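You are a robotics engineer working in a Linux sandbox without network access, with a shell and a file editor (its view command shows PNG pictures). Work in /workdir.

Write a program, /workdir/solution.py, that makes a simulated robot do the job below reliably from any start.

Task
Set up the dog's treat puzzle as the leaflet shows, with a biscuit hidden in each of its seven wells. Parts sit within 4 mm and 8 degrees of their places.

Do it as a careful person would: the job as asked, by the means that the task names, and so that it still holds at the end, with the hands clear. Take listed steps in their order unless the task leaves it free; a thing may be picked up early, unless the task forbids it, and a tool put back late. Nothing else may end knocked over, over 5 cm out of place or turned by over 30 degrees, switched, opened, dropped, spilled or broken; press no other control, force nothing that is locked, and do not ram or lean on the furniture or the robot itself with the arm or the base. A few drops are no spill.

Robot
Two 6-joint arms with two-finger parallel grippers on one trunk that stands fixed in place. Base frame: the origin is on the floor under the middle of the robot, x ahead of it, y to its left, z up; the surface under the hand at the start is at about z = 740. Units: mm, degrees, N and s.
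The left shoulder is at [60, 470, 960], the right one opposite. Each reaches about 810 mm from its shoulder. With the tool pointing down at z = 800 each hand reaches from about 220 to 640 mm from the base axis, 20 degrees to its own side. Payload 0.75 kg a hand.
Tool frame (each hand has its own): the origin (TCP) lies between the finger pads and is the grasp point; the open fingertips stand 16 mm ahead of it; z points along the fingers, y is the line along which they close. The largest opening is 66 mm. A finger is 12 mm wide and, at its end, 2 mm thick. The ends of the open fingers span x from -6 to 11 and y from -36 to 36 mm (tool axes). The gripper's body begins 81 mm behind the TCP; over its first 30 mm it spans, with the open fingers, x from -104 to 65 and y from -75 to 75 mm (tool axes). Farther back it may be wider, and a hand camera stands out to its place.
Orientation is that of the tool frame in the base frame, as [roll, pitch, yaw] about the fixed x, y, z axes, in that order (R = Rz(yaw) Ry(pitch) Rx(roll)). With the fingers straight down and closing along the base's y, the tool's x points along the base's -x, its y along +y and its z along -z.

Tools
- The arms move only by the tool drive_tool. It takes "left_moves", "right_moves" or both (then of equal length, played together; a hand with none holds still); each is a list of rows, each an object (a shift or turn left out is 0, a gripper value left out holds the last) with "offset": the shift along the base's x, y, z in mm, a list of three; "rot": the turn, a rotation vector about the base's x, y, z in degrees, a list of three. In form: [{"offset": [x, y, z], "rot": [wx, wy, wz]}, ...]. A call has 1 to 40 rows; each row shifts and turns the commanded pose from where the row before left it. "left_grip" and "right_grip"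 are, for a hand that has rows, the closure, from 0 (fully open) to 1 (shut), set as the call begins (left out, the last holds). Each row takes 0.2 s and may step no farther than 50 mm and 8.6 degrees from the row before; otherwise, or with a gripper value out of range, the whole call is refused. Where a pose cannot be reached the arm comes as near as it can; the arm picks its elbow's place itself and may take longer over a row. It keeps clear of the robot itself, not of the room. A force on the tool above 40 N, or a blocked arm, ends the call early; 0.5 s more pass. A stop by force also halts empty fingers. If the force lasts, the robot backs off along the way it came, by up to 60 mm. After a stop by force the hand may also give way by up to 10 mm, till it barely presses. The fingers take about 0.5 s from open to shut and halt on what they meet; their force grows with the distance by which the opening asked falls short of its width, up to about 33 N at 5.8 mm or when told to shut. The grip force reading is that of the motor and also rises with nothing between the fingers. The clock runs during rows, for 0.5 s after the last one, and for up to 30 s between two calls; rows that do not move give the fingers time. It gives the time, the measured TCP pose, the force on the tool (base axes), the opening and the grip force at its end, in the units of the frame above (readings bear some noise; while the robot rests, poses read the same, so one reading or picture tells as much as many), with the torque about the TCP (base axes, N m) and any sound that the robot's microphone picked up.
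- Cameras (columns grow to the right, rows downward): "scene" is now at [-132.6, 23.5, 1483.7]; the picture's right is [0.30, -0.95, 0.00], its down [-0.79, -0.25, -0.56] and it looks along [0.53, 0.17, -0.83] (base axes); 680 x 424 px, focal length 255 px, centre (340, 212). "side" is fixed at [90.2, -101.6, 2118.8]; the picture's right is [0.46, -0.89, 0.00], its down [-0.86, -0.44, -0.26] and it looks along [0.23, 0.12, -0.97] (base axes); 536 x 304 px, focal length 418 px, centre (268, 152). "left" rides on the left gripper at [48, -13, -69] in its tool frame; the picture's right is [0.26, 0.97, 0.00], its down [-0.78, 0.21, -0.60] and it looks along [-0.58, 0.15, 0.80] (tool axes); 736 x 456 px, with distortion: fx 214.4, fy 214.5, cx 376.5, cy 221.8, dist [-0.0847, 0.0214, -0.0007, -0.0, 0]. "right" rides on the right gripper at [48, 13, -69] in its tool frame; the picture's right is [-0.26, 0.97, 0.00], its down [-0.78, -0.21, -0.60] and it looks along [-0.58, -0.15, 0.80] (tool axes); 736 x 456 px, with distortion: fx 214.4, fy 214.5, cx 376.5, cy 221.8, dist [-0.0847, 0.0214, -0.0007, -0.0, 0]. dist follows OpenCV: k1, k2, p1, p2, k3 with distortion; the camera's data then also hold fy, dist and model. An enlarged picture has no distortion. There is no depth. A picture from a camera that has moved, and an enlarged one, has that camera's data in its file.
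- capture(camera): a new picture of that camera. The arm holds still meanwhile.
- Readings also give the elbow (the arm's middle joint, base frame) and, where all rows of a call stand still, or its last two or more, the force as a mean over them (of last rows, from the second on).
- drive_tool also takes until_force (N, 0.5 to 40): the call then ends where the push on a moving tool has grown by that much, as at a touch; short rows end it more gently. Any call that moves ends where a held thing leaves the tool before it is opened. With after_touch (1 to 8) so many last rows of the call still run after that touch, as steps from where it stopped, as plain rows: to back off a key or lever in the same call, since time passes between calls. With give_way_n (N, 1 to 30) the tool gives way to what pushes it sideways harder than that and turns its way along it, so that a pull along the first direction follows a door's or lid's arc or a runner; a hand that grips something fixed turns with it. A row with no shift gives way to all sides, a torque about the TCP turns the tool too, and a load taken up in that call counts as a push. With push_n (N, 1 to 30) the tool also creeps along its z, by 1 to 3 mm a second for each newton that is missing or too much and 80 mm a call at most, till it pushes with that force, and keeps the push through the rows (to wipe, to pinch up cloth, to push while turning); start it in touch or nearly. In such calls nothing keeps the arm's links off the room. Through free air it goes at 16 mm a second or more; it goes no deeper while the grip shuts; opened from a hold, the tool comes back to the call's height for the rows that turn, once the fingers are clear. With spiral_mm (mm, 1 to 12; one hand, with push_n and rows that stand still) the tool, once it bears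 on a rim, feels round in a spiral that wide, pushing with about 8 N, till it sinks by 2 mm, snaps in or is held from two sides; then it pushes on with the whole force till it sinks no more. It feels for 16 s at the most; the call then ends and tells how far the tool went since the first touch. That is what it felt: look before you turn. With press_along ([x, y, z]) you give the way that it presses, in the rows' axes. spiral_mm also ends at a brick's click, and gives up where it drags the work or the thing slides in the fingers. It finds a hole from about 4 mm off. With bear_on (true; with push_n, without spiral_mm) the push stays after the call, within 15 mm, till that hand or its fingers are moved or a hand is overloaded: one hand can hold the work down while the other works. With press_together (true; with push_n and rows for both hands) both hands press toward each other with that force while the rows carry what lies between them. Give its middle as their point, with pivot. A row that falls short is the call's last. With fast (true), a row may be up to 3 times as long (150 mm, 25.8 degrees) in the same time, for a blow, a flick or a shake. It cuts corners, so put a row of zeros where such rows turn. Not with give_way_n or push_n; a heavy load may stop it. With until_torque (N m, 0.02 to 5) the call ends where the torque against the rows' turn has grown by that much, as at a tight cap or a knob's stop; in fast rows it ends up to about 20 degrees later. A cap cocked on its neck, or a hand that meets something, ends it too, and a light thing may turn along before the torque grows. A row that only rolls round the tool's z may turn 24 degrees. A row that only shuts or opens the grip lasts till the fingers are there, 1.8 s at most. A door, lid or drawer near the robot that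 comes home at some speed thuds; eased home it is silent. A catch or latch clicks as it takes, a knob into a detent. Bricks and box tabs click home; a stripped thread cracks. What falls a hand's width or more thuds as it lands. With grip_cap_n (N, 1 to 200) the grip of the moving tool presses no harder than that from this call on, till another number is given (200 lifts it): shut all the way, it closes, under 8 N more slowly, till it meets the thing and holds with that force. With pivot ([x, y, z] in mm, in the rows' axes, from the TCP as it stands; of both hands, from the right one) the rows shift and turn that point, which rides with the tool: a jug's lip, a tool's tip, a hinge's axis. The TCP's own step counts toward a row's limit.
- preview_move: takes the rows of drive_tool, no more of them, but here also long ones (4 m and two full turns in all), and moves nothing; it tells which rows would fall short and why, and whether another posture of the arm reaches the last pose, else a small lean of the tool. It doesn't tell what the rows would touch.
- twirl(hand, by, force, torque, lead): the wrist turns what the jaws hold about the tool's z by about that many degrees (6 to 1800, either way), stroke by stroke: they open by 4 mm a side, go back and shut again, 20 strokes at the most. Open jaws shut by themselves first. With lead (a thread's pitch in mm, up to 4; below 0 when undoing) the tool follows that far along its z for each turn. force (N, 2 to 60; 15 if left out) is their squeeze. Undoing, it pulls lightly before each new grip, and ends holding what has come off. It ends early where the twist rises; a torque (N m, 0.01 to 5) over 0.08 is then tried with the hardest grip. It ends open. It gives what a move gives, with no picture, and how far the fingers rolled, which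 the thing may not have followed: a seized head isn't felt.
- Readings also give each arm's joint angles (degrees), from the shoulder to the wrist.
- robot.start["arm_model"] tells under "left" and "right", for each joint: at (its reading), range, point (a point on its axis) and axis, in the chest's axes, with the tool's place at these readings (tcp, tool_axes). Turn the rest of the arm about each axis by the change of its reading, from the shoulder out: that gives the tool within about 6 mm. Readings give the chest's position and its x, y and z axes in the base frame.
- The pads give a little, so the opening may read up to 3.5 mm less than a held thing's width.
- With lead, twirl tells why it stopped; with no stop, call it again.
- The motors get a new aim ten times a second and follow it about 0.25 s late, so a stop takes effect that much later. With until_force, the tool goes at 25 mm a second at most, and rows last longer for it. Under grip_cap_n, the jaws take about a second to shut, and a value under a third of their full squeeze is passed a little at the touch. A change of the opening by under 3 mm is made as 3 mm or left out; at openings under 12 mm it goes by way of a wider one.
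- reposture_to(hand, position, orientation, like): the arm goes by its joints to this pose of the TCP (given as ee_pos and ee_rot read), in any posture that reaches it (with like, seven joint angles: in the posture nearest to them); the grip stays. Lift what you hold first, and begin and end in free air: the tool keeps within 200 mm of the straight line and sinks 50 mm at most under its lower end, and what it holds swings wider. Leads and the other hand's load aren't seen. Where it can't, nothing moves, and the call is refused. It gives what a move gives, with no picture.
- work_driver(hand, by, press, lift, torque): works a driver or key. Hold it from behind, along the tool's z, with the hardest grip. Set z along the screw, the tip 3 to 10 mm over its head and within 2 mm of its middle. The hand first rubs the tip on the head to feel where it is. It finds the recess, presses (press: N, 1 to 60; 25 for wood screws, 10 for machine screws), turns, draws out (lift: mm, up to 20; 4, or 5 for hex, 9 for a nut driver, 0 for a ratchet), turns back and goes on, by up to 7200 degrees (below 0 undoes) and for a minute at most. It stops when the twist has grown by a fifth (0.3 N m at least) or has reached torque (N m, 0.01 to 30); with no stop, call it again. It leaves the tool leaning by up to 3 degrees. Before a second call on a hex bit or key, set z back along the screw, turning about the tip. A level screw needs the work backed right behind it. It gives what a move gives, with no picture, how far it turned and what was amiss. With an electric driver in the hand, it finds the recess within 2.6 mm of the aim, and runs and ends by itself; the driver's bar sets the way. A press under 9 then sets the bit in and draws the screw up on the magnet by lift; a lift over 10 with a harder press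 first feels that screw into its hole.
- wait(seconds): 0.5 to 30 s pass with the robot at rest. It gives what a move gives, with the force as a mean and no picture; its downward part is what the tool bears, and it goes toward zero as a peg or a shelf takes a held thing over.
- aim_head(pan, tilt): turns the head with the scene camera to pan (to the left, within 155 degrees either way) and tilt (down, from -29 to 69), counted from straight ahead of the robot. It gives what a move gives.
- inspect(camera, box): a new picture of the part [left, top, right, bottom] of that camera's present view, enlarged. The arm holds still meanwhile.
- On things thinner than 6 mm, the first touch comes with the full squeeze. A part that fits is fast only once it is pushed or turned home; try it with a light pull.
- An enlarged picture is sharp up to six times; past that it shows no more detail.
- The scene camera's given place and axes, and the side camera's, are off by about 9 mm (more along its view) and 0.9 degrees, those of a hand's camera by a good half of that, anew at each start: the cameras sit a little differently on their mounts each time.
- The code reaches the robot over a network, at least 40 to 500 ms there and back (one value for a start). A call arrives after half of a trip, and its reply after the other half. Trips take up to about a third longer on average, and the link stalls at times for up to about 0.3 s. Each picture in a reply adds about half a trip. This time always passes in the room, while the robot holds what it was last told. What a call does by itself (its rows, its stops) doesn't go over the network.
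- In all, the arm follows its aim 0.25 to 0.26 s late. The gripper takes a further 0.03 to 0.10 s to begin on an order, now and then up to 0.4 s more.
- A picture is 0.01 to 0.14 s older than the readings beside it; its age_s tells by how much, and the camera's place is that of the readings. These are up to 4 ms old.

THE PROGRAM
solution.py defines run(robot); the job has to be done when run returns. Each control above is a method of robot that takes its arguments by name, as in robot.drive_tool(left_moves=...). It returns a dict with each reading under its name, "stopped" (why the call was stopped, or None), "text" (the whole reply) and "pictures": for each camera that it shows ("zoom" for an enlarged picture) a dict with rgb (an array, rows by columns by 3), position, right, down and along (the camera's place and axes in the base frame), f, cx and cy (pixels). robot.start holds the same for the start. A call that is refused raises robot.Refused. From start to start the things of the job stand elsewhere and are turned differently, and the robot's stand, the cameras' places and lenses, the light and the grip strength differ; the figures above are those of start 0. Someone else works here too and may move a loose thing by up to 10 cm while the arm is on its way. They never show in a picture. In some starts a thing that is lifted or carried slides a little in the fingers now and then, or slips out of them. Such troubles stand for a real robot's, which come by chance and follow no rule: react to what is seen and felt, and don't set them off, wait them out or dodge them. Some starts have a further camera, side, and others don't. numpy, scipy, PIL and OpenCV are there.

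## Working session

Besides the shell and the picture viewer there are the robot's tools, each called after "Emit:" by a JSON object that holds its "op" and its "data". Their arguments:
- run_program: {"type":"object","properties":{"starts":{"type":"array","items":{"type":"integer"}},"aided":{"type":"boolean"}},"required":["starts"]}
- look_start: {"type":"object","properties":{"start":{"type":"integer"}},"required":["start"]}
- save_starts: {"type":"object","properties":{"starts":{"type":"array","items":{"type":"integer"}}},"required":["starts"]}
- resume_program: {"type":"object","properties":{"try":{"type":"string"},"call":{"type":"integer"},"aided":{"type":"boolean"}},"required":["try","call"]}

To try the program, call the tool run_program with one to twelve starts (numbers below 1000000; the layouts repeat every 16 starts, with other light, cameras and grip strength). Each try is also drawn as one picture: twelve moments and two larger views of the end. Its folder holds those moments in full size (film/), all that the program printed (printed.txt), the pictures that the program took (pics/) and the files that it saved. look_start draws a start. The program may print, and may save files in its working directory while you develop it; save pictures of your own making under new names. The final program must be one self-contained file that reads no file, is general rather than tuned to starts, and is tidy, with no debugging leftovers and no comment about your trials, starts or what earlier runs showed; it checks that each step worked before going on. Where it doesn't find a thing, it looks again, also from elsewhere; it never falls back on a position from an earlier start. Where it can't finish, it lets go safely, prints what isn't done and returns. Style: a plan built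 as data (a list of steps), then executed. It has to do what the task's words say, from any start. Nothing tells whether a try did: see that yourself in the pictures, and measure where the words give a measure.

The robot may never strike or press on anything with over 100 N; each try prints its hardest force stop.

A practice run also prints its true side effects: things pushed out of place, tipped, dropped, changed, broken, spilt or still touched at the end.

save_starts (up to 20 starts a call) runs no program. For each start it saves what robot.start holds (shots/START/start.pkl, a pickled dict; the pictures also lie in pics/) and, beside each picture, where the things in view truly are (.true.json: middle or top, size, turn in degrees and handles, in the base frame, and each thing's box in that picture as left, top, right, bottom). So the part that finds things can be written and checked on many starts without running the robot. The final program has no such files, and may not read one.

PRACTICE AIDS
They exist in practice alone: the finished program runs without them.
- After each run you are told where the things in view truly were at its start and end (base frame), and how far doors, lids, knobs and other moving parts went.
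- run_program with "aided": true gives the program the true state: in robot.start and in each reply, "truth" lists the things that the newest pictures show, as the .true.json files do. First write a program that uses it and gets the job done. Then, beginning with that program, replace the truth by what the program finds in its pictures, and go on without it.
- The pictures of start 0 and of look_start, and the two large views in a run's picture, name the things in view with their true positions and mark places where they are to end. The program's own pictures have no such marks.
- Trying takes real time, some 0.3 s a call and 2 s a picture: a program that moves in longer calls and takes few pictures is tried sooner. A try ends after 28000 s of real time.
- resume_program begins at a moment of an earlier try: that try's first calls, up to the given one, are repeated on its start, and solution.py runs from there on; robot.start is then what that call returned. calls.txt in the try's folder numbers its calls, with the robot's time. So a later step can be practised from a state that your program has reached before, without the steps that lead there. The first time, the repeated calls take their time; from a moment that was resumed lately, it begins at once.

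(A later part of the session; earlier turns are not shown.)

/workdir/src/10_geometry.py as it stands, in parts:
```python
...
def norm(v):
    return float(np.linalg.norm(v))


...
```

View /workdir/pics/m1.png

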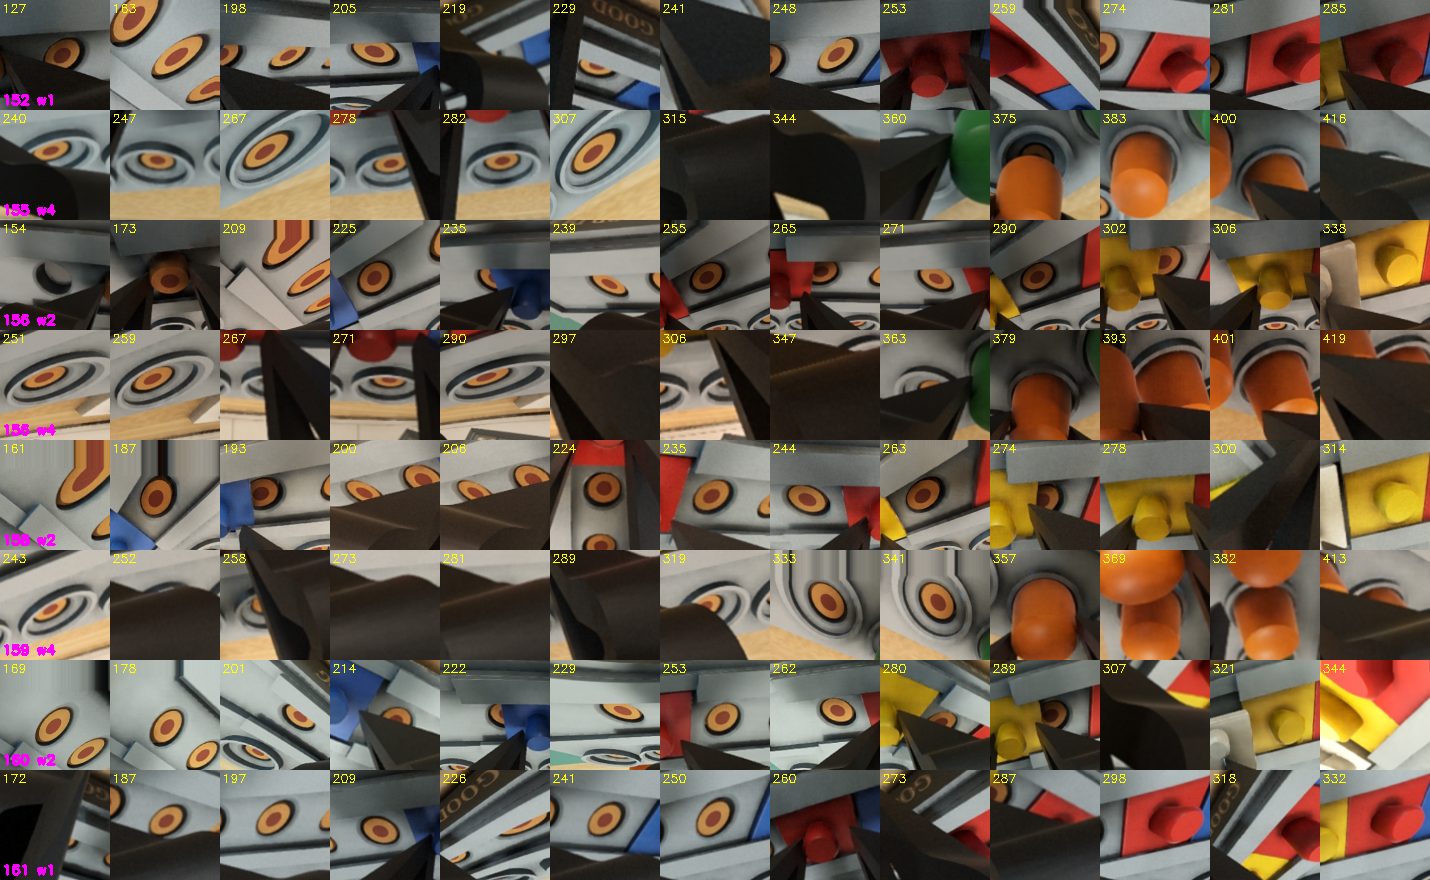

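```bash
cd /workdir; ls runs/038_start154/film; tail -3 runs/038_start154/calls.txt; cat runs/038_start154/printed.txt | head; python3 -c "
from PIL import Image; print(Image.open('runs/038_start154/film.png').size)"; cat src/60_planner.py
```

```text
00_0s.png
01_35s.png
02_83s.png
03_133s.png
04_198s.png
05_280s.png
06_398s.png
07_558s.png
08_759s.png
09_856s.png
10_1024s.png
11_1123s.png
377 1120.5 s aim_head
378 1121.0 s capture
379 1122.1 s inspect
Setback: stopped in row 12 (left hand): the held thing left the tool; the commanded pose is now the measured one
(1280, 1000)
# ---------------------------------------------------------------- choosing grips and ways

AZIMUTHS = np.arange(0, 360, 10)
SAFE_COST = 80
JOINT_LOW, JOINT_HIGH = np.array([-150, -60, 32, -100, 15, -130]), np.array([150, 70, 150, 100, 115, 130])


@dataclass(frozen=True)
class Grip:
    """One way to hold a shape, from any azimuth in its axes or only from those listed."""

    tilt: float
    height: float       # of the fingers' ends
    width: float
    force: float
    azimuths: tuple = ()
    beyond: float = 0.0     # how far the ends reach past the shape's axis
    penalty: float = 0.0

    @property
    def wide(self):
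        return min(self.width + 17, FULL_GAP)

    @property
    def loose(self):
        return min(self.width + 7, FULL_GAP)

    def tool(self, azimuth):
        ends = rot_z(azimuth) @ [self.beyond, 0, self.height]
        return pose(ends, tool_axes(azimuth, self.tilt)) @ pose(-Fingers.END)

    @property
    def costs(self):
        return np.where(np.isin(AZIMUTHS, self.azimuths or AZIMUTHS), self.penalty, np.inf)


TILTS = (-20, -10, 0, 5, 10, 15, 20, 25, 30, 35, 40, 45, 50)


def from_above(height, width, force, azimuths=(), reach=0.0, penalty=0.0, most=50):
    return [Grip(tilt, height + 0.06 * abs(tilt), width, force, azimuths, reach * tilt, penalty + (tilt / 25) ** 2)
            for tilt in TILTS if tilt <= most]


def from_all_round(height, width, force, azimuths=()):
    return [Grip(tilt, height - 3 * np.cos(tilt * DEG), width, force, azimuths, 3 * np.sin(tilt * DEG))
            for tilt in range(-175, 180, 10)]


GRIPS = {BISCUIT: from_above(7.5, 26, 6), CUP: from_above(26, 40, 8), COVER: from_above(13, 20, 20),
         BONE: [*from_above(18, 12, 20, (90, 270), 0.16, most=25),          # by its shaft
                *from_above(17, 48, 20, (0, 180), penalty=2),               # by its ends
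                *from_above(5.5, 53, 20, (90, 270), -0.2, penalty=8)]}      # by its plate, for when it lies far off
RIGHTING_GRIPS = {BISCUIT: from_all_round(7.5, 26, 6), CUP: from_all_round(23, 40, 8),
                  COVER: from_all_round(2.3, 56, 15, (0, 180)) + from_all_round(2.3, 53, 15, (90, 270)),
                  BONE: from_all_round(7, 56, 15, (0, 180)) + from_all_round(7, 53, 15, (90, 270))}


@lru_cache
def hand_points(gap):
    """Points all over the fingers, the camera and the front of the gripper's body, in the tool's axes."""
    points = []
    for solid in Fingers(gap).solids:
        ends = solid[np.array(list(itertools.combinations(range(len(solid)), 2)))]
        inner = np.vstack([solid, *np.linspace(ends[:, 0], ends[:, 1], 9)])
        points.append(distinct(inner, 5 if solid[:, 2].max() > 0 else 14, 60))
    body = np.mgrid[-116:70:9j, -80:80:8j, -77:-78:1j].reshape(3, -1).T
    side = np.mgrid[70:71:1j, -80:80:8j, -100:-160:3j].reshape(3, -1).T
    camera = np.mgrid[40:66:2j, -30:30:4j, -60:-61:1j].reshape(3, -1).T
    return np.vstack([*points, body, side, camera])


def strain(side, tools):
    """How awkward these poses are for the arm; infinite beyond its reach."""
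    q = joints(side, tools)
    cost = 0.5 * (q[..., 5] / 80) ** 2 + 0.5 * (q[..., 3] / 50) ** 2
    cost += 1.5 * (np.clip(56 - q[..., 2], 0, None) / 16) ** 3 + (np.clip(35 - q[..., 4], 0, None) / 15) ** 2
    cost += (np.clip(q[..., 1] - 63, 0, None) / 4) ** 2
    return np.where(((q > JOINT_LOW) & (q < JOINT_HIGH)).all(-1), cost, np.inf)


@dataclass
class Leg:
    """A part's way in one hand."""

    cost: float
    side: str = None
    grip: Grip = None
    azimuth: float = 0.0    # of the grip, in the part's axes
    target: np.ndarray = None
    final: bool = False

    @property
    def safe(self):
        return self.cost < SAFE_COST


class Planner:
    """A map of how high everything but one part stands, and the choices that follow from it."""

    MARGINS = ((1, 0, 8.0), (4, 2, 0.4), (10, 5, 0.12))     # sideways, upward, cost of each mm within them

    def __init__(self, scene, without=None):
        self.scene, self.places = scene, grid(*AREA, 2)
        local = apply(inv(scene.rig.board), at_height(self.places, TABLE))
        z = TABLE + np.maximum(MAT_HEIGHT * scene.mats, Board.height(local[..., 0], local[..., 1]))
        z[self.places[..., 0] < PLATFORM_FRONT] = PLATFORM_TOP
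        self.bare = (np.abs(local[..., :2]) > Board.HALF).any(2) & (self.places[..., 0] > scene.front)
        for part in scene.without(without):
            for points in (apply(part.pose, solid) for solid in part.shape.solids):
                under = footprint(points, 2)
                z[under], self.bare[under] = np.maximum(z[under], points[:, 2].max()), False
        if len(scene.leaflet):
            foot, slope, under = scene.leaflet[0], scene.leaflet[2] - scene.leaflet[0], footprint(scene.leaflet, 2)
            z[under] = TABLE + slope[2] * np.clip((self.places[under] - foot[:2]) @ slope[:2] / norm(slope[:2]) ** 2, 0, 1)
            self.bare[under] = False
        self.maps = [cv2.dilate(np.float32(z), cv2.getStructuringElement(cv2.MORPH_ELLIPSE, (aside | 1,) * 2)) + up
                     for aside, up, _ in self.MARGINS]

    def depths(self, tools, points):
        """For each margin and each pose: how far the points sink into things."""
        points = apply(tools, points)
        at = cells(points, 2)
        return np.array([(heights[at] - points[..., 2]).max(1) for heights in self.maps])

    def costs(self, side, tools, gap):
        cost = strain(side, tools)
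        near = np.isfinite(cost)
        if near.any():
            cost[near] += np.array(self.MARGINS)[:, 2] @ np.clip(self.depths(tools[near], hand_points(gap)), 0, 15)
        for failed in self.scene.failures:
            cost += 4 * np.exp(-np.square(difference(tools, failed) / (60, 60, 200, 35, 35, 35)).sum(1))
        return cost

    def table(self, side, shape, T, taking):
        """The cost of each grip and azimuth for taking or leaving a part at this pose."""
        return np.array([self.costs(side, T @ grip.tool(AZIMUTHS), grip.wide if taking else grip.loose) for grip in GRIPS[shape]])

    def spots(self, part, near=None):
        """Flat free places near that point, or else within both arms' reach, with the cost of being cramped or near the edge."""
        edge = grown(self.scene.mats, 3) & ~grown(self.scene.mats, -3)
        room = 2 * cv2.distanceTransform(np.uint8(self.bare & ~edge), cv2.DIST_L2, 5) - part.shape.radius
        cramped = (np.clip(22 - room, 0, None) / 10) ** 2 + np.clip(self.scene.front + 100 - self.places[..., 0], 0, None) / 50
        far = np.max([np.linalg.norm(self.places - shoulder[:2], axis=2) for shoulder in SHOULDERS.values()], 0)
        remote = (np.clip(far - 570, 0, None) if near is None else np.linalg.norm(self.places - near[:2], axis=2)) / 40
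        ranked = self.places[room > 2][np.argsort((cramped + remote)[room > 2])[:20000]]
        return [(cramped[cells(place, 2)], pose(at_height(place, self.scene.floor(part.shape, place))))
                for place in distinct(ranked, 24, 12)]

    def route(self, part, target):
        """The first leg of the part's best way to the target: straight there, or to where it can be taken anew."""
        if part.tumbled:
            return self.righting(part)
        shape, count = part.shape, len(AZIMUTHS)
        own = np.array([grip.costs for grip in GRIPS[shape]])
        every = np.arange(count)
        alike = every[::shape.period * count // 360 or 1]

        def turns(table, steps):
            return np.array([np.roll(table, -k, 1) for k in steps])

        def leg(side, costs, steps, place, final):
            k, row, column = np.unravel_index(costs.argmin(), costs.shape)
            return Leg(costs.min(), side, GRIPS[shape][row], AZIMUTHS[column], spun(place, AZIMUTHS[steps[k]]), final)

        take = {side: own + self.table(side, shape, part.pose, True) for side in SHOULDERS}
        leave = {side: turns(self.table(side, shape, target, False), alike) for side in SHOULDERS}
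        legs = [leg(side, take[side] + leave[side], alike, target, True) for side in SHOULDERS]
        for near, good_enough in ((None, 2.5), (part.centre + 60 * inward(part.centre), 14)):
            for cramped, spot in self.spots(part, near) if min(leg.cost for leg in legs) > good_enough else ():
                there = {side: turns(self.table(side, shape, spot, True), every) for side in SHOULDERS}
                onward = np.min([(there[side] + own + leave[side].min(0)).min((1, 2)) for side in SHOULDERS], 0)
                extra = cramped + 2 + np.minimum(onward, 20)
                legs += [leg(side, take[side] + there[side] + extra[:, None, None], every, spot, False) for side in SHOULDERS]
        return min(legs, key=lambda leg: leg.cost)

    def righting(self, part):
        """A leg that leaves a tumbled part nearly upright, or else turned partway, or else only easier to get at."""
        shape, lean, legs = part.shape, lean_of(part.pose), []
        for side, shoulder in SHOULDERS.items():
            outward = unit((part.centre - shoulder) * (1, 1, 0))
            # A hand tilts inward best near its shoulder and outward best far from it; a part left lying is turned to suit.
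            spots = [(*spot, facing * outward) for reach, facing in ((400, -1), (600, 1))
                     for spot in self.spots(part, shoulder + reach * outward)[:2]]
            for grip in RIGHTING_GRIPS[shape]:
                tools = part.pose @ grip.tool(AZIMUTHS)
                take = grip.costs + self.costs(side, tools, grip.wide) + (tools[:, 2, 1] / 0.12) ** 2
                azimuth = AZIMUTHS[take.argmin()]
                leans = {left: (4 * left / shape.tipping) ** 2 for left in range(0, int(0.85 * shape.tipping), 5)}
                leans.update({rest: 22 for rest, towards in shape.rests
                              if rest < lean - 35 and (not shape.period or towards == azimuth % shape.period)})
                leans[lean] = 34
                for left, sign, (cramped, spot, facing) in itertools.product(leans, (-1, 1), spots):
                    if take.min() < 60 and abs(wrap(grip.tilt - sign * left)) <= 55:
                        targets = laid(shape, spot[:3, 3], rot_z(AZIMUTHS) @ rot_y(sign * left) @ rot_z(-azimuth))
                        costs = take.min() + self.costs(side, targets @ grip.tool(azimuth), grip.loose) + cramped + leans[left]
                        costs += 3 * (left > shape.tipping) * targets[:, :3, 2] @ facing
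                        legs.append(Leg(costs.min(), side, grip, azimuth, targets[costs.argmin()], False))
        return min(legs, key=lambda leg: leg.cost, default=Leg(np.inf))

    def way(self, side, start, goal, points, least=0, ramp=0.0):
        """Up, across and down: stretches of poses that keep the points clear of everything.

        A long way is at least so high. With a ramp the way stays low, and rises at that slope only where it must."""
        ends = joints(side, np.array([start, goal]))
        share = np.linspace(0, 1, int(np.abs(ends[1] - ends[0]).max()) + 3)
        level = forward(side, ends[0] + share[:, None] * (ends[1] - ends[0]))
        level[:, 2, 3] = start[2, 3] + share * (goal[2, 3] - start[2, 3])
        bow = unit((SHOULDERS[side] - level[:, :3, 3]) * (1, 1, 0)) * np.sin(np.pi * share)[:, None]
        least = TABLE + least * (norm((goal - start)[:2, 3]) > 60) - (points @ level[:, 2, :3].T).min()
        ways = []
        for bend in (0, 60, 120):
            across = pose(bend * bow) @ level
            heights = np.maximum(across[:, 2, 3] + self.depths(across, points)[-1] + 10, least)
            apart = np.linalg.norm(across[:, None, :2, 3] - across[:, :2, 3], axis=2)
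            across[:, 2, 3] = np.maximum(across[:, 2, 3], (heights - ramp * np.clip(apart - 20, 0, None)).max(1))
            ways.append((heights.max() + 0.5 * bend, across))
        across = min(ways, key=lambda way: way[0])[1]
        return line(start, across[0]), across, line(across[-1], goal)
```

View /workdir/runs/038_start154/film.png

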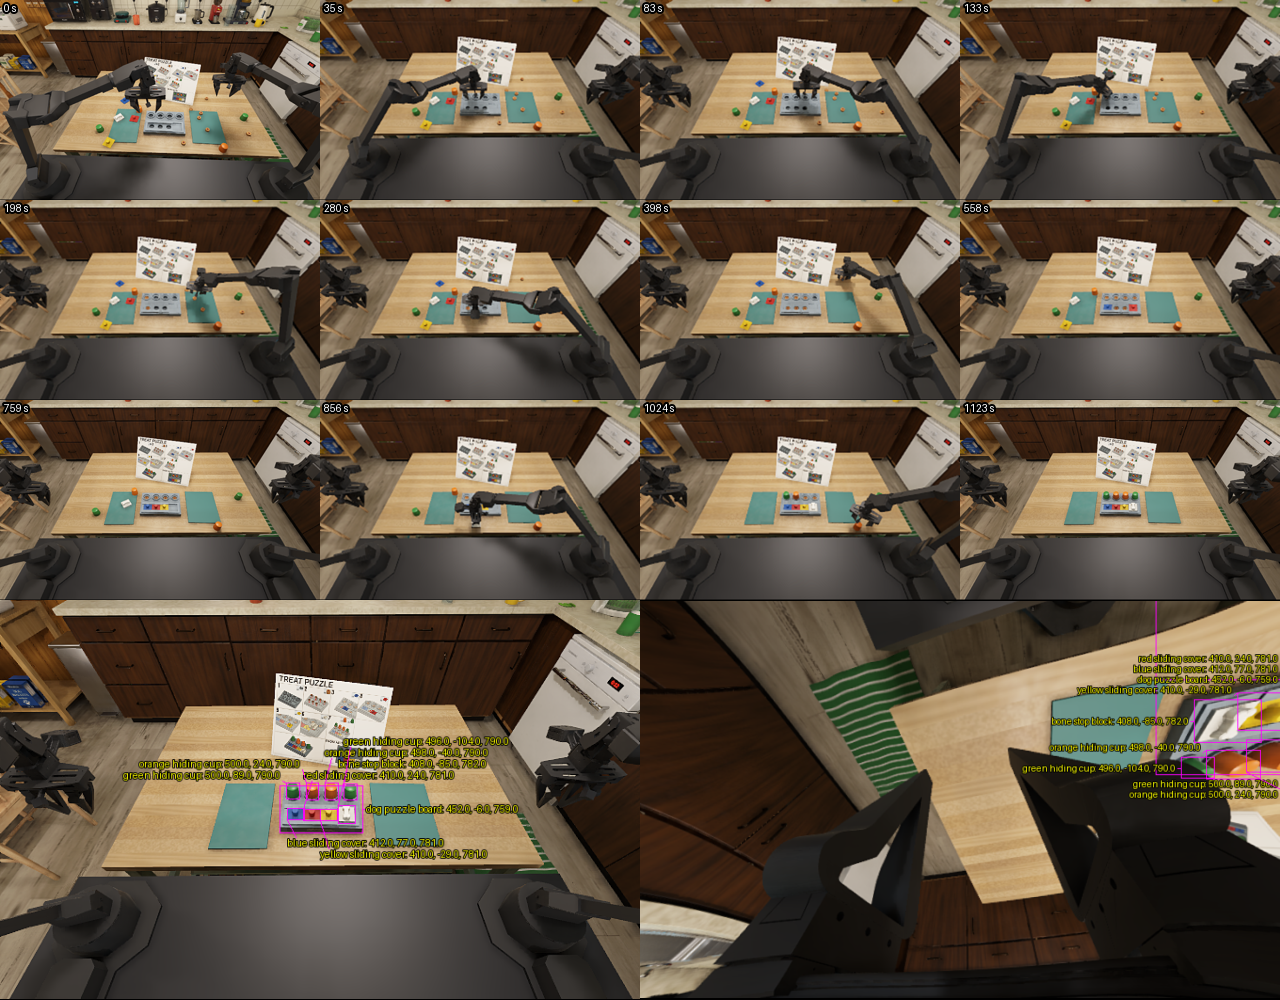

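```bash
cd /workdir && python3 - <<'E'
import cv2,numpy as np
ims=[]
for s in (152,153,155,156,157,158,159,160,161,163):
    im=cv2.imread(f'runs/038_start{s}/film.png')[700:920,0:640]
    im=cv2.resize(im,None,fx=1.5,fy=1.5,interpolation=cv2.INTER_CUBIC); cv2.putText(im,str(s),(4,24),0,.9,(255,255,255),2); ims.append(im)
cv2.imwrite('pics/m1.png',np.vstack([np.hstack(ims[i:i+2]) for i in (0,2,4)]))
cv2.imwrite('pics/m2.png',np.vstack([np.hstack(ims[i:i+2]) for i in (6,8)]))
E
```

```text
(no output)
```

View /workdir/pics/m1.png

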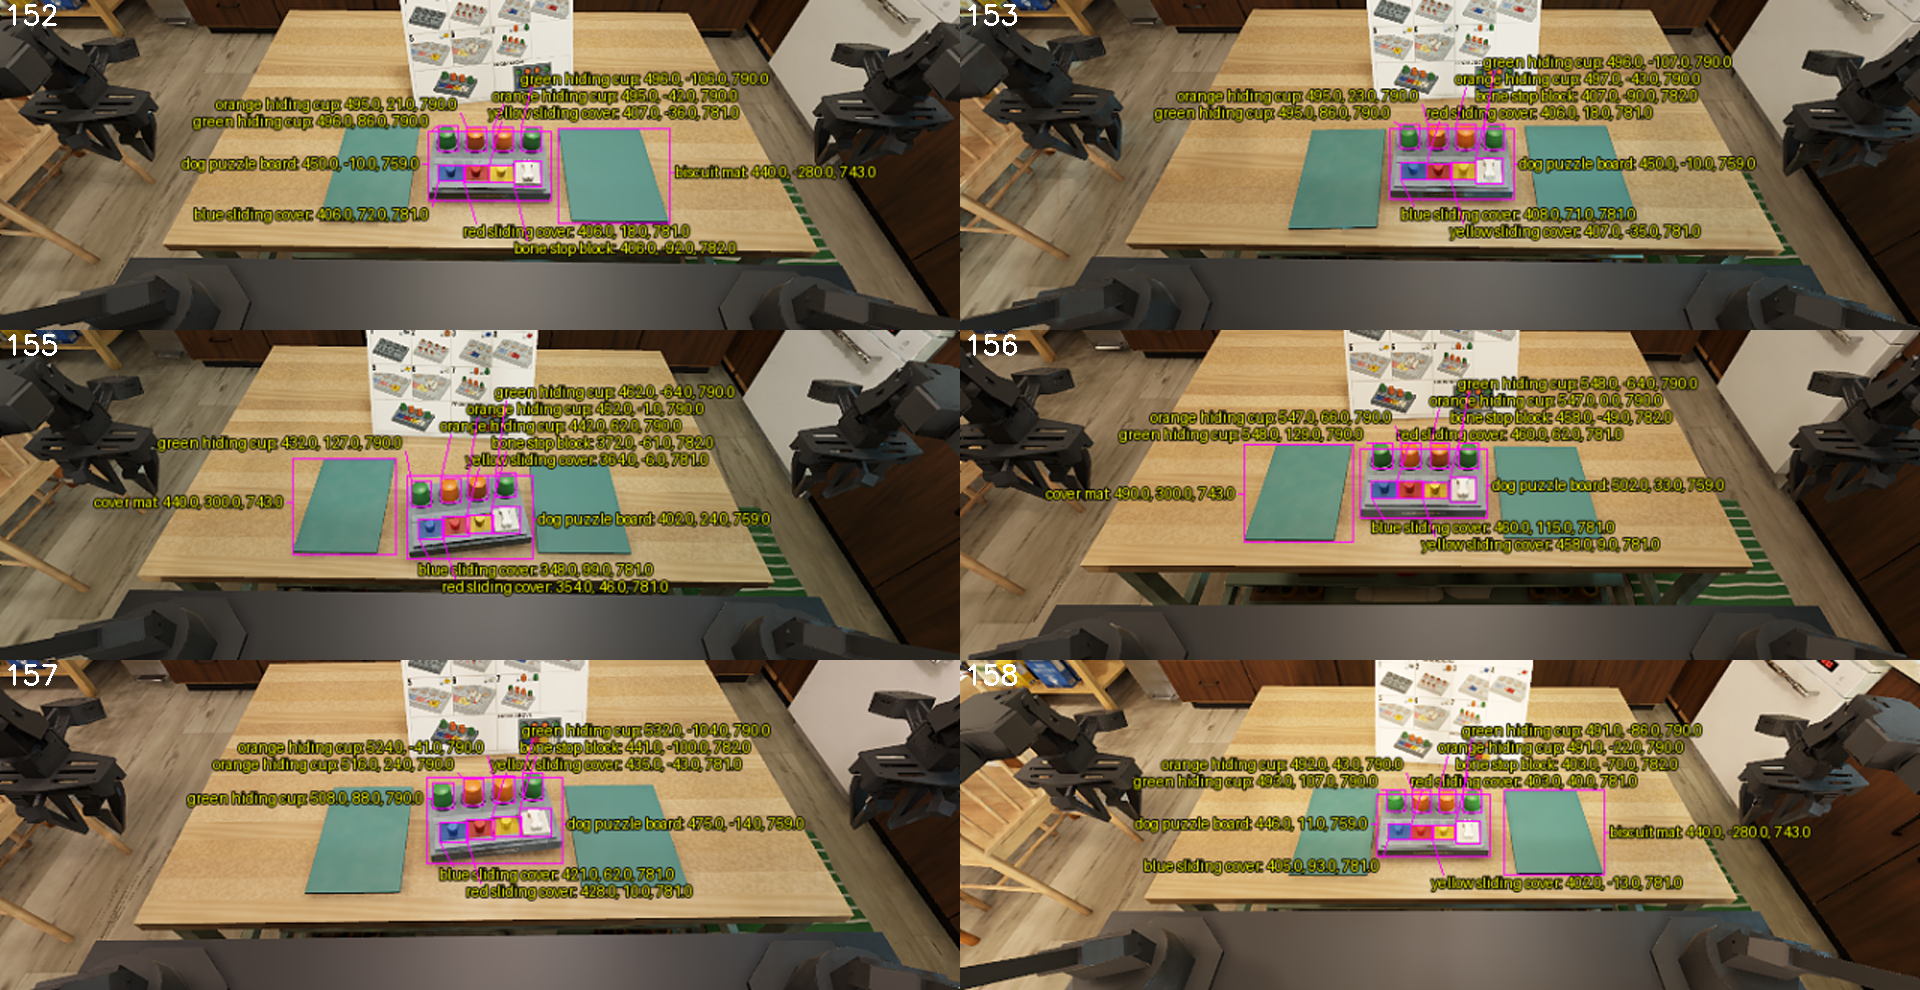

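View /workdir/pics/m2.png

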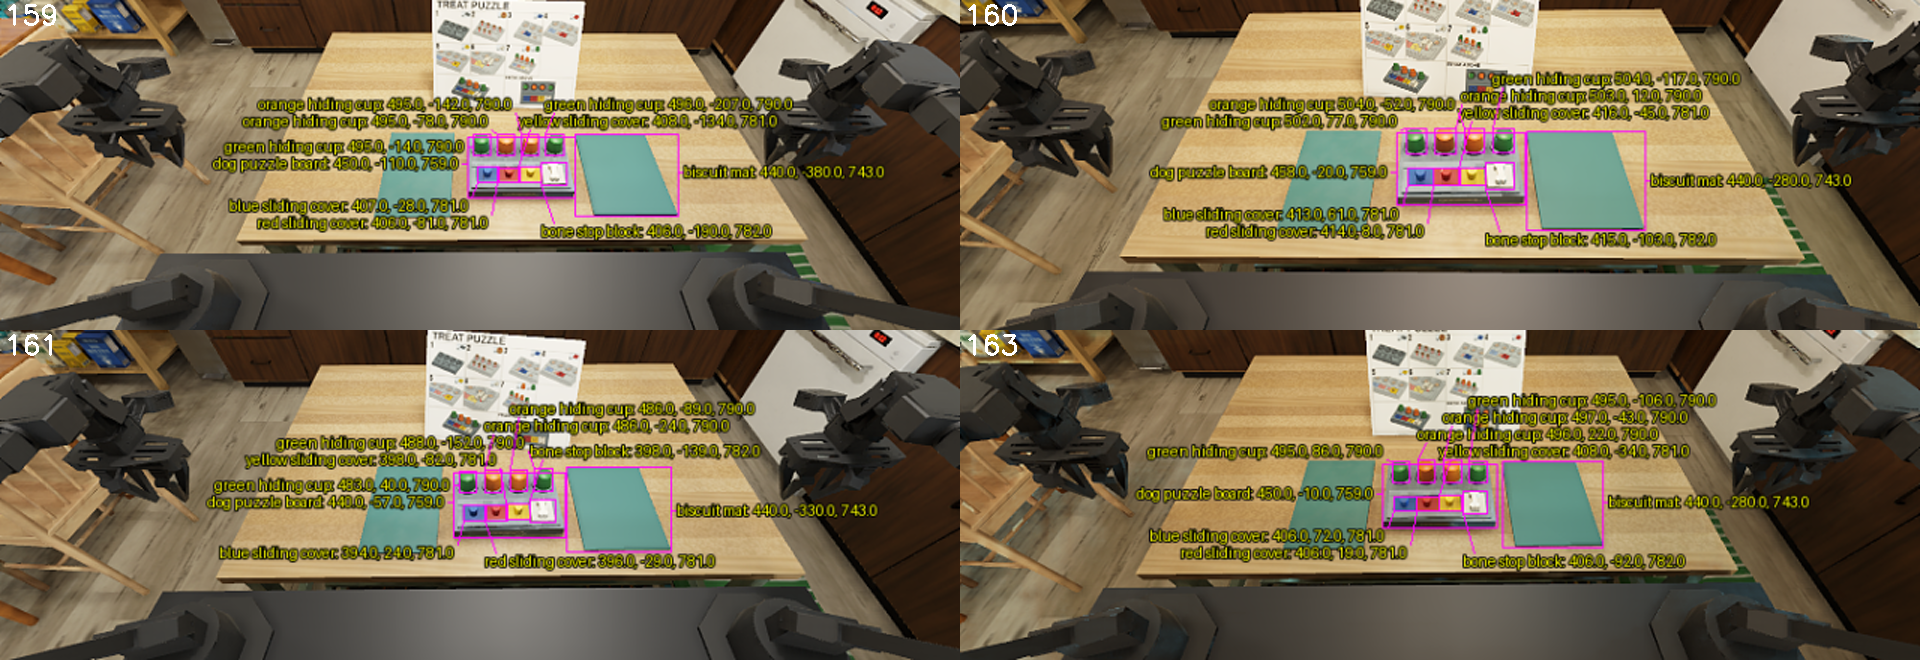

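```bash
cd /workdir && python3 - <<'E'
import numpy as np
D={152:"450 -10|406 72 406 18 407 -36 406 -92|496 86 495 21 495 -42 496 -106",
153:"450 -10|408 71 406 18 407 -35 407 -90|495 86 495 23 497 -43 496 -107",
154:"452 -6|412 77 410 24 410 -29 408 -85|500 89 500 24 498 -40 496 -104",
155:"402 24|348 99 354 46 364 -6 372 -61|432 127 442 62 452 -1 462 -64",
156:"502 33|460 115 460 62 458 9 458 -49|548 129 547 66 547 0 548 -64",
157:"475 -14|421 62 428 10 435 -43 441 -100|508 88 516 24 524 -41 532 -104",
158:"446 11|405 93 403 40 402 -13 403 -70|493 107 492 43 491 -22 491 -86",
159:"450 -110|407 -28 406 -81 408 -134 406 -190|495 -14 495 -78 495 -142 496 -207",
160:"458 -20|413 61 414 8 416 -45 415 -103|502 77 503 12 504 -52 504 -117",
161:"440 -57|394 24 396 -29 398 -82 398 -139|483 40 486 -24 486 -89 488 -152",
163:"450 -10|406 72 406 19 408 -34 406 -92|495 86 496 22 497 -43 495 -106"}
for s,t in D.items():
    b,tr,c=[np.array(p.split(),float).reshape(-1,2) for p in t.split('|')]
    a=np.radians(round(np.degrees(np.arctan2(*(c[3]-c[0])[::-1])))); R=np.array([[np.cos(a),-np.sin(a)],[np.sin(a),np.cos(a)]])
    e=np.linalg.norm((tr-b)@R-[(u,-43) for u in(-81,-27,27,81)],axis=1); ec=np.linalg.norm((c-b)@R-[(u,46) for u in(-96,-32,32,96)],axis=1)
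    print(s,round(np.degrees(a)),e.round(1),ec.max().round(1))
E
cat dev/t162.py; cat dev/waytest.py; grep -n "\.way(" src/*
```

```text
152 -90 [1.4 1.4 1.  1.4] 1.4
153 -90 [1.  1.4 2.  1. ] 1.4
154 -91 [2.  2.3 3.6 1.3] 1.9
155 -81 [2.1 2.4 3.4 1.7] 1.1
156 -90 [1.4 2.2 3.2 1.4] 1.4
157 -83 [1.7 2.7 3.1 1.2] 1.5
158 -91 [0.6 1.3 2.3 1.6] 1.1
159 -90 [1.  2.2 3.2 1.4] 1.0
160 -89 [1.  1.8 2.8 1.9] 2.5
161 -89 [1.8 1.8 2.8 0.5] 1.3
163 -90 [1.4 2.2 3.2 1.4] 1.4
from lib import *
st=pickle.load(open('shots/162/start.pkl','rb')); d='runs/038_start162/pics/'
rig=Rig(st); sc=Scene(rig)
for side in SHOULDERS: sc.sight_fingers(sc.view(side,st['pictures'][side]),66)
rig.suppose_board(444,6,-90)
sc.sight_board(sc.view('scene',loadpic(d+'006_zoom')))
sc.sight_table(sc.view('scene',loadpic(d+'008_scene')))
names=sorted(os.path.basename(f)[:-4] for f in glob.glob(d+'*.png'))
for n in [n for n in names if n[4:] in SHOULDERS][2:10]:
    v=sc.view(n[4:],loadpic(d+n),66); sc.sight_fingers(v,66); sc.sight_board(v)
sc.sight_table(sc.view('scene',loadpic(d+'008_scene')))
for k,s in zip(('blue','red','yellow','bone'),(-82,-29,24,80)): sc.parts.append(Part(k,None,seat=in_track(s)))
for k,w in zip(('green','orange','orange'),Board.RING_WELLS): sc.parts.append(Part(k,None,seat=pose((*w,Board.DECK))))
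sc.follow_board()
target=rig.board@pose((*Board.RING_WELLS[3],Board.DECK))
if __name__=='__main__':
    print('leaflet',sc.leaflet.round().tolist())
    cup=Part('green',pose((711,241,740))); sc.parts.append(cup); pl=Planner(sc,cup); leg=pl.route(cup,target)
    print(leg.cost,leg.side,leg.grip.tilt,leg.azimuth,leg.final,leg.target[:3,3])
    hold=leg.grip.tool(leg.azimuth); pts=np.vstack([hand_points(40),apply(inv(hold),distinct(CUP.points,6,99))])
    w=np.vstack(pl.way(leg.side,cup.pose@hold,raised(leg.target@hold,22),pts,ramp=1.2))
    print((w@inv(hold))[::4,:3,3].round().astype(int).tolist())
    cup.pose=pose((758,204,740)); pl=Planner(sc,cup)
    for tilt in (45,50,55,60,65):
      for h in (29,33,37):
        g=Grip(tilt,h,40,8); T=cup.pose@g.tool(AZIMUTHS); c=pl.costs('left',T,g.wide); s=strain('left',T); k=c.argmin() if np.isfinite(c.min()) else 34
        print(tilt,h,'az',AZIMUTHS[k],'cost %.1f strain %.1f'%(c[k],s[k]),'depths',pl.depths(T[k:k+1],hand_points(g.wide)).ravel().round(),'q',joints('left',T[k]).round(),'lowest',apply(T[k],hand_points(g.wide))[:,2].min().round())
from lib import *
log,ctl,st=pickle.load(open(f'runs/006_start14/log.pkl','rb'))
for s in map(int,sys.argv[1:]):
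    rig=Rig(st); sc=Scene(rig); B=true_board(s); rig.suppose_board(B[0,3],B[1,3],yaw_of(B)); sc.front=245
    for y in (250,-280): sc.mats|=footprint(slab(310,570,y-90,y+90,0),2)
    sc.parts=[Part(kind_of(t),tpose(t)) for t in truth(s) if 'mat' not in t['name'] and kind_of(t)!='board']
    for step in leaflet_plan():
        if step.action=='slide': p.pose=rig.board@step.seat; continue
        k=step.kind; T=rig.board@raised(step.seat,11*(k=='biscuit'))
        for n in range(4):
            c=[(Planner(sc,p).route(p,T),p) for p in sc.loose if p.kind==k]; leg,p=min(c,key=lambda c:c[0].cost)
            hold=leg.grip.tool(leg.azimuth); pts=np.vstack([hand_points(leg.grip.width),apply(inv(hold),distinct(p.shape.points,6,99))])
            goal=raised(leg.target,(TABLE+50-leg.target[2,3]) if leg.final else 18)@hold; P=Planner(sc,p)
            if k in('green','orange') or not leg.final:
                a=P.way(leg.side,p.pose@hold,goal,pts,ramp=1.2)[1]; b=P.way(leg.side,p.pose@hold,goal,pts)[1]; i=np.linspace(0,len(a)-1,9).astype(int)
                h=lambda w:((w@inv(hold))[i,2,3]-TABLE).round().astype(int)
                print(s,k,p.pose[:2,3].round(),'>',leg.target[:2,3].round(),f't{leg.grip.tilt} c{leg.cost:.1f}','new',h(a),'old',h(b).min(),h(b).max(),'minx',(a@inv(hold))[:,0,3].min().round())
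            p.pose=leg.target
            if leg.final: p.seat=step.seat; p.pose=rig.board@p.seat; break
src/70_job.py:246:            arm.follow(*Planner(self.scene).way(arm.side, arm.tool, goal, points, least=70), step=40, gap=gap)
src/70_job.py:250:            arm.follow(*Planner(self.scene, part).way(arm.side, arm.tool, goal, points, ramp=1.2), step=28)
```

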